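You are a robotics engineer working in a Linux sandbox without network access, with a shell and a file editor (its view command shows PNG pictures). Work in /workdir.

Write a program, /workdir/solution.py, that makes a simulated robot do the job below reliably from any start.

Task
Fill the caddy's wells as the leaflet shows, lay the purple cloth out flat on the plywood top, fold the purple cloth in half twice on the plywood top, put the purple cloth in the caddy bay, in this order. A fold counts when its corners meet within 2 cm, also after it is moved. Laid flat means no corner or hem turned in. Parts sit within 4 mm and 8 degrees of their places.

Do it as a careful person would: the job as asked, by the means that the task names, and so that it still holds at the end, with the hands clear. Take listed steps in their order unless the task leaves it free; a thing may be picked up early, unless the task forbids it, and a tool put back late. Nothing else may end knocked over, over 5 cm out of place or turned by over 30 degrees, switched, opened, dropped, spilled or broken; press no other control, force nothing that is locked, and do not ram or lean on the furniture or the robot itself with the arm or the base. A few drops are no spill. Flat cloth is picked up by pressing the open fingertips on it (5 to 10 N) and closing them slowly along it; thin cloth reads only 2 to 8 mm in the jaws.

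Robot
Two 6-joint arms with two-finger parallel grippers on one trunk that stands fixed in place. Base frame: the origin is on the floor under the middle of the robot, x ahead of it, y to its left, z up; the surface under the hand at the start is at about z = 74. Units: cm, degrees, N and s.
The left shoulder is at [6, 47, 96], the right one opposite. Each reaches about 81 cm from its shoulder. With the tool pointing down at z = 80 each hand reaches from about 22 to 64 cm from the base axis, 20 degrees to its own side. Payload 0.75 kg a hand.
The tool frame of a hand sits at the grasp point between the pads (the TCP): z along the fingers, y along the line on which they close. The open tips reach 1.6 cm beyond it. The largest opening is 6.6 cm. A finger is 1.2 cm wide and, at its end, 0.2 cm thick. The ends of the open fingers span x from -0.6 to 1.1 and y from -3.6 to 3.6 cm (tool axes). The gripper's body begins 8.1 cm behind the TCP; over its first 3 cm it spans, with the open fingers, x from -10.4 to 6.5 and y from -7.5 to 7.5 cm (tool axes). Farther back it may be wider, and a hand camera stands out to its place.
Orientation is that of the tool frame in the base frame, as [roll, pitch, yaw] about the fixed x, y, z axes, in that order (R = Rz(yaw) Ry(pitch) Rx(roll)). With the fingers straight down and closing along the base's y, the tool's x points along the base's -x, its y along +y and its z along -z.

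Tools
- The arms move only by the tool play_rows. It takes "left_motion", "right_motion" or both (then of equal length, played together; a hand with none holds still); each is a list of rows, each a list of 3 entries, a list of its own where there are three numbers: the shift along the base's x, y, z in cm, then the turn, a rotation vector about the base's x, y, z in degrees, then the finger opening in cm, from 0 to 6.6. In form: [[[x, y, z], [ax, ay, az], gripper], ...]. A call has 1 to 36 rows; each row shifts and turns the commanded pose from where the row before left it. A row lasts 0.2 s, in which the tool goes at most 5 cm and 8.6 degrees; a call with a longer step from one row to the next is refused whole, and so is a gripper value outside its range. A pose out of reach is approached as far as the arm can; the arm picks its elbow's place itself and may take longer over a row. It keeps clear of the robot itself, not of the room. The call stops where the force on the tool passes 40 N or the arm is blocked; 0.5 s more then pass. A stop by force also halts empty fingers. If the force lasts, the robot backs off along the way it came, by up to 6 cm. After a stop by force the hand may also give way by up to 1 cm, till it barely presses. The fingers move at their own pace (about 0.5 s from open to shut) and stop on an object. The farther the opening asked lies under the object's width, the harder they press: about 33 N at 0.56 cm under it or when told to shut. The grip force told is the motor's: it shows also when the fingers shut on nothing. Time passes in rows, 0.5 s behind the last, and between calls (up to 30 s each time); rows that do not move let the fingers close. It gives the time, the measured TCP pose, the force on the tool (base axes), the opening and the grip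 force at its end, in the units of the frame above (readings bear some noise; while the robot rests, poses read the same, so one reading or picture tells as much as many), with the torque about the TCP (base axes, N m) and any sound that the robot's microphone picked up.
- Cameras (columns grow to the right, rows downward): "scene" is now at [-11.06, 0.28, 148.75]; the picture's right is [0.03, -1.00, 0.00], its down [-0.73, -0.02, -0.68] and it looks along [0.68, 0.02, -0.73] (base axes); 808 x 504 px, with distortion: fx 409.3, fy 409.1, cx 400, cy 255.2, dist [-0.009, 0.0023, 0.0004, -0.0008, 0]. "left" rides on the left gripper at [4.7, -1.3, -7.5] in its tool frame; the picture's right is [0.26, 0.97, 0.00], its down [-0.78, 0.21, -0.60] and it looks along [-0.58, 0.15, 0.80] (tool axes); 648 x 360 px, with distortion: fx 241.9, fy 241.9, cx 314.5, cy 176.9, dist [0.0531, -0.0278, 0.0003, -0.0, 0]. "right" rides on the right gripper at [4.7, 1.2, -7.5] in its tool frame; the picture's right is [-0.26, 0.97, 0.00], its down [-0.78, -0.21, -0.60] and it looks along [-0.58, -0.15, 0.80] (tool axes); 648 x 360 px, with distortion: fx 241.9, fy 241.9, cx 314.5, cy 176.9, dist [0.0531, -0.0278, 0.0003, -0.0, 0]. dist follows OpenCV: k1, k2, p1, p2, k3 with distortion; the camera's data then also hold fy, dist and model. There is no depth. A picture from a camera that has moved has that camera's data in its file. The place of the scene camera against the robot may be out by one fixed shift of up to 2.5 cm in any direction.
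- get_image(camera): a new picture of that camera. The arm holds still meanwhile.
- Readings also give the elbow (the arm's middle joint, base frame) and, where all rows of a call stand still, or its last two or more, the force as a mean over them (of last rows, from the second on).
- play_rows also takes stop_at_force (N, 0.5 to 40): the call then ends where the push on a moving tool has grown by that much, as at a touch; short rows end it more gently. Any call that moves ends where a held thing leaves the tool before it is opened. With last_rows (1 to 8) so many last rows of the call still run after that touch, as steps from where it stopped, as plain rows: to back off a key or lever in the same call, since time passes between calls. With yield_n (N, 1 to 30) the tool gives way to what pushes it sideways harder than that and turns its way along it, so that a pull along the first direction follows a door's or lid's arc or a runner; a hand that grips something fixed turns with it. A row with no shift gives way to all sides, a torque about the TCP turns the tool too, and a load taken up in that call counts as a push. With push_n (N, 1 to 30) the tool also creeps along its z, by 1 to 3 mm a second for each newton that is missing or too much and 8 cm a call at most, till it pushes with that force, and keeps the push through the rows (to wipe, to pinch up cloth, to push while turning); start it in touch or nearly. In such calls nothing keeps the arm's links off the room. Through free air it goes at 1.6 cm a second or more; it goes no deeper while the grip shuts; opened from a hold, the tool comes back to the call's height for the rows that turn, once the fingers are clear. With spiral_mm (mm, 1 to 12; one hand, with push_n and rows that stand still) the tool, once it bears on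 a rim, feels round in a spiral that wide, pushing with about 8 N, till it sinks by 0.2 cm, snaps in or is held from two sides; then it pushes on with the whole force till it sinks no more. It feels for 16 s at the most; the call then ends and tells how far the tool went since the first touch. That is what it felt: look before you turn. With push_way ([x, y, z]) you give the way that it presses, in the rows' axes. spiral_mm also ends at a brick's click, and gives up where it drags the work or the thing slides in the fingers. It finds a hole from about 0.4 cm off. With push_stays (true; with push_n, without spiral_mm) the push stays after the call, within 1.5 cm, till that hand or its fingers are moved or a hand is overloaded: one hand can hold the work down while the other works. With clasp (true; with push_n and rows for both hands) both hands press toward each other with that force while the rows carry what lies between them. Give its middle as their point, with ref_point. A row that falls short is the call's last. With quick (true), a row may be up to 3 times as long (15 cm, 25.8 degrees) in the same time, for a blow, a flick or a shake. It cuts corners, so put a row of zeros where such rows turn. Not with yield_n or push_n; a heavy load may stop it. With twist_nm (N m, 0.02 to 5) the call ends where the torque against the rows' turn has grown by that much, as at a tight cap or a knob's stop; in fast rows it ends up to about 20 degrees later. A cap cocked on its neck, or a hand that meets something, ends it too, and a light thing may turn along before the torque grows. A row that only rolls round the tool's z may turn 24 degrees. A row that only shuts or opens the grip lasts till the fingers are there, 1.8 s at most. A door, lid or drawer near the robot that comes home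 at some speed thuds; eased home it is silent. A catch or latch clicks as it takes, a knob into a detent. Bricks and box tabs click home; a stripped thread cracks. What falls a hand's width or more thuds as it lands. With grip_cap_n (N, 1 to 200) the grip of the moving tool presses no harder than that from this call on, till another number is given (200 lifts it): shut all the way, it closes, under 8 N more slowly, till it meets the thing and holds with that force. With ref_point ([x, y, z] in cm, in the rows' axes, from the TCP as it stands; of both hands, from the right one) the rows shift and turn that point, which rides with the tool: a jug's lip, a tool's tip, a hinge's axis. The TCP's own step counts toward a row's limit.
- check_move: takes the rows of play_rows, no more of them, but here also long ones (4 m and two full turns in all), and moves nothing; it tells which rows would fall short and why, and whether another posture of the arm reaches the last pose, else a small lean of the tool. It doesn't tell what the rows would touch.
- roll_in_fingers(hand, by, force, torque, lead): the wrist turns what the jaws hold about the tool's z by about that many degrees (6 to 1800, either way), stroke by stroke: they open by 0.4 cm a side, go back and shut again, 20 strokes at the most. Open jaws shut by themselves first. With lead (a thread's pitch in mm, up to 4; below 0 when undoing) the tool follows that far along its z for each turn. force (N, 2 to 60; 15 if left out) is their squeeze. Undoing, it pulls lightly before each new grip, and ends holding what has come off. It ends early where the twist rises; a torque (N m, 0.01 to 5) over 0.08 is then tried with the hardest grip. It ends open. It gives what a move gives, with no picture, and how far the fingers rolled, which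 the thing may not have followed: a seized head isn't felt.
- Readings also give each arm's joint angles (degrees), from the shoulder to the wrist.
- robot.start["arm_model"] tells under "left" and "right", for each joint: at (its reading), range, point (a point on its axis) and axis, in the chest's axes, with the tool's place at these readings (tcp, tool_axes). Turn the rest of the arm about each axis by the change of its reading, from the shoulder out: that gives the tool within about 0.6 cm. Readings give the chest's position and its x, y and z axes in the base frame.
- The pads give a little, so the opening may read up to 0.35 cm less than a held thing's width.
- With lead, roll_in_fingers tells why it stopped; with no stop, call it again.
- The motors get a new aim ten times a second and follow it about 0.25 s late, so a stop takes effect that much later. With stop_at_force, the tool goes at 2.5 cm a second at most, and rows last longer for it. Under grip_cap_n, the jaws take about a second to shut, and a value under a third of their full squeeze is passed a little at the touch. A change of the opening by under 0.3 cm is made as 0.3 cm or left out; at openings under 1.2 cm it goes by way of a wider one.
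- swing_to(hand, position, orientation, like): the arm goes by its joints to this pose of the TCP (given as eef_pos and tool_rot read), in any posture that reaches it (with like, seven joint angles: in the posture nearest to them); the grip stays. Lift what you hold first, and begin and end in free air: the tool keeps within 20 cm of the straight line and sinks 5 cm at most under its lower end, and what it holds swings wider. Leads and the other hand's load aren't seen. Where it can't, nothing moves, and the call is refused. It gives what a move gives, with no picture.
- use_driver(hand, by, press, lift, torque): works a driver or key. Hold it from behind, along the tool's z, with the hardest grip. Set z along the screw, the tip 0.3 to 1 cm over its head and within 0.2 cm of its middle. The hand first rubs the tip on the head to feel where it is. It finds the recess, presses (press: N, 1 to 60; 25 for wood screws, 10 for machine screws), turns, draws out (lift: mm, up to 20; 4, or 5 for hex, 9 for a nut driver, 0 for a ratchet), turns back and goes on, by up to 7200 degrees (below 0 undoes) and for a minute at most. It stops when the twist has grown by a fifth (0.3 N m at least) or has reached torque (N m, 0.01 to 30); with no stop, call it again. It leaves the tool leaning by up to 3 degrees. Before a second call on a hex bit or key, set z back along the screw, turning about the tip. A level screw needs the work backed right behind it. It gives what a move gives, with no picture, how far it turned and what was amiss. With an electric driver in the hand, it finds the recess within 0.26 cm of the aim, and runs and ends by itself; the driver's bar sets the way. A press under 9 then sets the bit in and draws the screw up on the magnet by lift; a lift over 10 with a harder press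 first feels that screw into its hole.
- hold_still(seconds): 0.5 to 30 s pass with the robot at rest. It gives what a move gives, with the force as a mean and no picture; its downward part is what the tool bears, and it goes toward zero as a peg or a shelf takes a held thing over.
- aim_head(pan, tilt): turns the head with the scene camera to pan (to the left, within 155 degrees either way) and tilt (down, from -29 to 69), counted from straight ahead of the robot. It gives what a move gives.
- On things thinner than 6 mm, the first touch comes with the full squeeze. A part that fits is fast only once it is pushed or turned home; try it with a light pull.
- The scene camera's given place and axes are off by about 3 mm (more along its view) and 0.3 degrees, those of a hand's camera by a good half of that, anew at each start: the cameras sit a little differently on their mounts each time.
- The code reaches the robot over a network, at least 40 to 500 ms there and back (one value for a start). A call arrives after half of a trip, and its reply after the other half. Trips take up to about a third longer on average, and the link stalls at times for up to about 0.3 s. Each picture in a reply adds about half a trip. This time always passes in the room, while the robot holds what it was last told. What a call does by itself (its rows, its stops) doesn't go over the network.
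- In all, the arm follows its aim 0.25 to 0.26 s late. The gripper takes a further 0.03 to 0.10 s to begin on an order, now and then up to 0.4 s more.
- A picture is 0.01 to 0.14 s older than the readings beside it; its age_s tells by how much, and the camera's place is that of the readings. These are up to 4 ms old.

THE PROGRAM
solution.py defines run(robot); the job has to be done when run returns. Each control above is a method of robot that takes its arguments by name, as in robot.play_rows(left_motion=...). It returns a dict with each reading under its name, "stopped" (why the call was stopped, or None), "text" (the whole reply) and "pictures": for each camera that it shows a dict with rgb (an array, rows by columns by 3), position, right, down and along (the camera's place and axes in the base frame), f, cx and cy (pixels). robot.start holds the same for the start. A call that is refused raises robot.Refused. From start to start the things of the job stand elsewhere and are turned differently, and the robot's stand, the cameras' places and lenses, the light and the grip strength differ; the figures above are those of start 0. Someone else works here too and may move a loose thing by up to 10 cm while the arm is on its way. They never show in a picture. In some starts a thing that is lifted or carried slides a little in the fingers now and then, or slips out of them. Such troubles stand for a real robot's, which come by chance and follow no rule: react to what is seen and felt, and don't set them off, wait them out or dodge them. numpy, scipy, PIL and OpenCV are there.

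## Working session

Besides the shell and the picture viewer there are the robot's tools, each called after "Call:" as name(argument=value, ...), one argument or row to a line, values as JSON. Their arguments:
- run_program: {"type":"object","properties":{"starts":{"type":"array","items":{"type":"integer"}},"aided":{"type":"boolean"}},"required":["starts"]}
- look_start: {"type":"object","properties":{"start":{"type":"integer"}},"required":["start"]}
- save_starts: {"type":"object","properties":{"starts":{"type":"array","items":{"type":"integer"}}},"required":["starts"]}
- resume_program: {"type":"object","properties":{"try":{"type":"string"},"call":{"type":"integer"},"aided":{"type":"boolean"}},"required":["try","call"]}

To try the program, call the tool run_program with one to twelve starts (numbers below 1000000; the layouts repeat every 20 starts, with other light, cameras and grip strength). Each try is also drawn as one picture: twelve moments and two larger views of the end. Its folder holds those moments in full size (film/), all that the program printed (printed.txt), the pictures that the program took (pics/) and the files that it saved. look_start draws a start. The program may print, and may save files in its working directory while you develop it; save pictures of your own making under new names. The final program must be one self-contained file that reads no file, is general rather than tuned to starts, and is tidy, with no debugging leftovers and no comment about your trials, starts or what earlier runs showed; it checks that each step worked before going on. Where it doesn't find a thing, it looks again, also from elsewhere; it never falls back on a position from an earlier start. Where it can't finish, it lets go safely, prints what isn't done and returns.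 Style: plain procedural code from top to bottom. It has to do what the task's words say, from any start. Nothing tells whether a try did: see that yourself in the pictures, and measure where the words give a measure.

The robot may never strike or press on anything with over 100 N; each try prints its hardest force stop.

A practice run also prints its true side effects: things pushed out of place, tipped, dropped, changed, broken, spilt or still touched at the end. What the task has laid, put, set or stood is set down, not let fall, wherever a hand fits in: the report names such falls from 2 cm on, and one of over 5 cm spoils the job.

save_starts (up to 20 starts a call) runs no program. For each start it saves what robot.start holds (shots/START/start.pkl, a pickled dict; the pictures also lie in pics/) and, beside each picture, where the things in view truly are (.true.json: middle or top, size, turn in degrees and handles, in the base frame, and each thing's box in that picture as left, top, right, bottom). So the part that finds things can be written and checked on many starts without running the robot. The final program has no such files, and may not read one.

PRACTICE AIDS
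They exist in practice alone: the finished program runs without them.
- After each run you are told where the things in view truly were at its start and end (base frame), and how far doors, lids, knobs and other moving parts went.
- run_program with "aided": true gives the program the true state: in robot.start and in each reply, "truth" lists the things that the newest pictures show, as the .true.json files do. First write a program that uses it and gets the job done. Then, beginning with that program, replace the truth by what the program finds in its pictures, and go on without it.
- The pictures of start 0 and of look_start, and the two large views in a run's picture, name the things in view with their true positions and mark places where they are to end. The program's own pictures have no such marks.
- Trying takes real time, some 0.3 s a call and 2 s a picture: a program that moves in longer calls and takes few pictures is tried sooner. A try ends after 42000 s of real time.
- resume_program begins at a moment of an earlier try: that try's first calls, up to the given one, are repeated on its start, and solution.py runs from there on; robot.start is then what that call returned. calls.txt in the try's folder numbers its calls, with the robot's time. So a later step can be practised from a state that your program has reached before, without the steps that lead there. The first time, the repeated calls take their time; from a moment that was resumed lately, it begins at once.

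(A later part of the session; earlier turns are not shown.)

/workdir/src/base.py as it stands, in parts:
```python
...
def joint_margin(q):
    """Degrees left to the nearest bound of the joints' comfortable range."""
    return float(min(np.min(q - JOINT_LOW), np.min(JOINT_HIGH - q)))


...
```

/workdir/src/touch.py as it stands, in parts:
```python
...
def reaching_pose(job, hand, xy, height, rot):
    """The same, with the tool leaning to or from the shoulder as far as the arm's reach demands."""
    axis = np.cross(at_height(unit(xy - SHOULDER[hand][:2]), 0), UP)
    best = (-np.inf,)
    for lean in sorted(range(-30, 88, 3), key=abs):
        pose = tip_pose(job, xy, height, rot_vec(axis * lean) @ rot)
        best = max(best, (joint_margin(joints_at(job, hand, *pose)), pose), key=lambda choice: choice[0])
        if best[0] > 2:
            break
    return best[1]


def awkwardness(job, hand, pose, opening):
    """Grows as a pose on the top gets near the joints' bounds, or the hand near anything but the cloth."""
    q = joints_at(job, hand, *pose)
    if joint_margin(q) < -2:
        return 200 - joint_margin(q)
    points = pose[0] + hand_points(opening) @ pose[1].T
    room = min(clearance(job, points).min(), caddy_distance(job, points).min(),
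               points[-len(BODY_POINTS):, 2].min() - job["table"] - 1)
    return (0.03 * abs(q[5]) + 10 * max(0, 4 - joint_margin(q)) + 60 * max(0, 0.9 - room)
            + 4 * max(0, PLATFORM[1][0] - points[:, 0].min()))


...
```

```bash
cd /workdir; python3 - <<'E'
s=open('src/touch.py').read()
s=s.replace("10 * max(0, 4 - joint_margin(q)) + 60 * max(0, 0.9 - room)","15 * max(0, 0.5 - joint_margin(q)) + 60 * max(0, 0.8 - room)").replace("if best[0] > 2:","if best[0] > 1:")
open('src/touch.py','w').write(s)
E
python3 t37.py 2>&1 | grep -v "^    [lr]"
```

```text
0 [35.06 -8.96] shift [0.46 1.04] near -13.8 goal [ 2.2  27.35] 8.5 {'left': (np.float64(3.4), (0, 90)), 'right': (np.float64(5.0), (8, 90))} ok 13 0.8
   lay [(39, 1), (30, 1), (16, 1), (8, 1), (8, 1), (8, 1)]
1 [44.18 -9.37] shift [-0.42  0.63] near -13.8 goal [ 1.2 28.4] 20.4 {'left': (np.float64(3.3), (0, 90)), 'right': (np.float64(17.1), (28, 90))} ok 11 1.2
   lay [(48, 2), (43, 2), (28, 1), (28, 1), (28, 1), (28, 1)]
[[95. 43. 27. 29. 31. 33. 35.]
 [86. 47. 20. 22. 24. 26. 28.]
 [83. 57. 23. 20. 22. 25. 27.]
 [92. 61. 32. 21. 25. 28. 32.]
 [94. 70. 48. 35. 28. 32. 47.]
 [99. 72. 62. 57. 40. 43. 79.]]
[57, 34, 25, 21, 20, 26, 38, 62, 101]
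2 [34.52 -1.08] shift [-0.08 -1.08] near -13.8 goal [ 1.2 29.4] 26.8 {'left': (np.float64(3.0), (0, 90)), 'right': (np.float64(23.9), (36, 82))} ok 10 1.0
   lay [(69, 2), (67, 48), (44, 1), (36, 1), (36, 1), (36, 18)]
[[ 69.  37.  31.  32.  35.  43.  79.]
 [ 60.  35.  23.  25.  27.  45.  84.]
 [ 69.  38.  24.  27.  31.  65. 102.]
 [ 69.  47.  31.  27.  34.  81. 224.]
 [ 71.  62.  45.  39.  43. 104. 224.]
 [ 71.  67.  71.  46.  61. 225. 224.]]
[46, 36, 28, 25, 27, 30, 41, 61, 105]
3 [31.16 -4.84] shift [1.56 0.16] near -13.8 goal [ 1.2 27.4] 10.2 {'left': (np.float64(3.3), (0, 90)), 'right': (np.float64(6.9), (12, 90))} ok 10 0.9
   lay [(49, 2), (43, 2), (26, 1), (12, 1), (12, 1), (12, 1)]
[[119.  72.  20.  22.  22.  24.  26.]
 [110.  68.  11.  13.  15.  15.  17.]
 [107.  69.  14.  10.  12.  14.  14.]
 [112.  69.  16.  12.  12.  14.  16.]
 [112.  76.  16.  12.  14.  15.  16.]
 [113.  76.  31.  17.  20.  21.  18.]]
[70, 49, 28, 13, 10, 15, 25, 49, 73]
4 [39.48 -5.67] shift [-0.12 -0.67] near -13.8 goal [ 1.2  28.37] 18.6 {'left': (np.float64(3.2), (0, 90)), 'right': (np.float64(15.4), (28, 90))} ok 11 1.2
   lay [(51, 2), (46, 2), (31, 1), (28, 1), (28, 1), (28, 1)]
6 [ 39.14 -19.31] shift [-0.46  0.69] near -14.1 goal [ 1.86 30.33] 4.8 {'left': (np.float64(3.7), (0, 90)), 'right': (np.float64(1.1), (0, 90))} ok 21 0.3
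   lay [(24, 1), (18, 1), (0, 1), (0, 1), (0, 1), (0, 1)]
10 [ 39.41 -11.2 ] shift [-0.19 -1.2 ] near -13.8 goal [ 1.2  27.36] 8.6 {'left': (np.float64(3.5), (0, 90)), 'right': (np.float64(5.1), (8, 90))} ok 10 0.8
   lay [(33, 1), (27, 1), (13, 1), (8, 1), (8, 1), (8, 1)]
12 [ 38.85 -14.02] shift [-0.75  0.98] near -13.9 goal [ 2.15 27.38] 6.7 {'left': (np.float64(3.6), (0, 90)), 'right': (np.float64(3.1), (4, 90))} ok 14 0.4
   lay [(27, 1), (21, 1), (7, 1), (4, 1), (4, 1), (4, 1)]
15 [ 29.48 -13.45] shift [-0.12  1.55] near -13.8 goal [ 2.2  30.39] 4.5 {'left': (np.float64(3.7), (0, 90)), 'right': (np.float64(0.8), (0, 90))} ok 21 0.3
   lay [(36, 1), (27, 1), (15, 1), (0, 1), (0, 1), (0, 1)]
16 [34.2  -4.89] shift [-0.4   0.11] near -13.8 goal [ 2.2  28.39] 16.4 {'left': (np.float64(3.2), (0, 90)), 'right': (np.float64(13.2), (24, 90))} ok 16 1.0
   lay [(54, 2), (48, 2), (32, 1), (24, 1), (24, 1), (24, 1)]
```

```bash
cd /workdir && ls && wc -l src/*.py && cat mk.sh
```

```text
__pycache__
capt.py
cv.py
dev0.py
exp_c1.py
exp_c2.py
exp_c3.py
exp_c4.py
exp_c5.py
exp_cal.py
exp_common.py
exp_common2.py
exp_common3.py
exp_common4.py
exp_common5.py
exp_f1.py
exp_f2.py
exp_f3.py
exp_f4.py
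exp_f5.py
exp_f6.py
exp_f7.py
exp_f8.py
exp_fine.py
exp_i1.py
exp_m1.py
fake.py
fake2.py
fake3.py
fv.py
jobat.py
lib0.py
mk.sh
mkres.py
mont.py
pics
pp.py
pv.py
runlib.py
runs
sc.py
shots
sm.py
solution.py
src
start0
t1.py
t10.py
t11.py
t12.py
t13.py
t14.py
t15.py
t16.py
t17.py
t18.py
t19.py
t2.py
t20.py
t21.py
t22.py
t23.py
t24.py
t25.py
t26.py
t27.py
t28.py
t29.py
t3.py
t30.py
t31.py
t32.py
t33.py
t34.py
t35.py
t36.py
t37.py
t4.py
t5.py
t6.py
t7.py
t8.py
t9.py
tcal.py
tmp
tv.py
txt.py
   189 src/base.py
   159 src/caddy.py
    76 src/calib.py
   139 src/camera.py
   123 src/clothsee.py
    47 src/colours.py
    70 src/dev.py
   349 src/fill.py
   192 src/flatten.py
   156 src/fold.py
   102 src/grasp.py
   119 src/items.py
   283 src/motion.py
   189 src/partsee.py
   146 src/room.py
   118 src/touch.py
  2457 total
#!/bin/sh
# mk.sh exp.py : dev build
cd /workdir
cat $(for m in $(cat src/ORDER); do echo src/$m.py; done) src/dev.py "$@" > solution.py && python3 -m py_compile solution.py && wc -l solution.py
```

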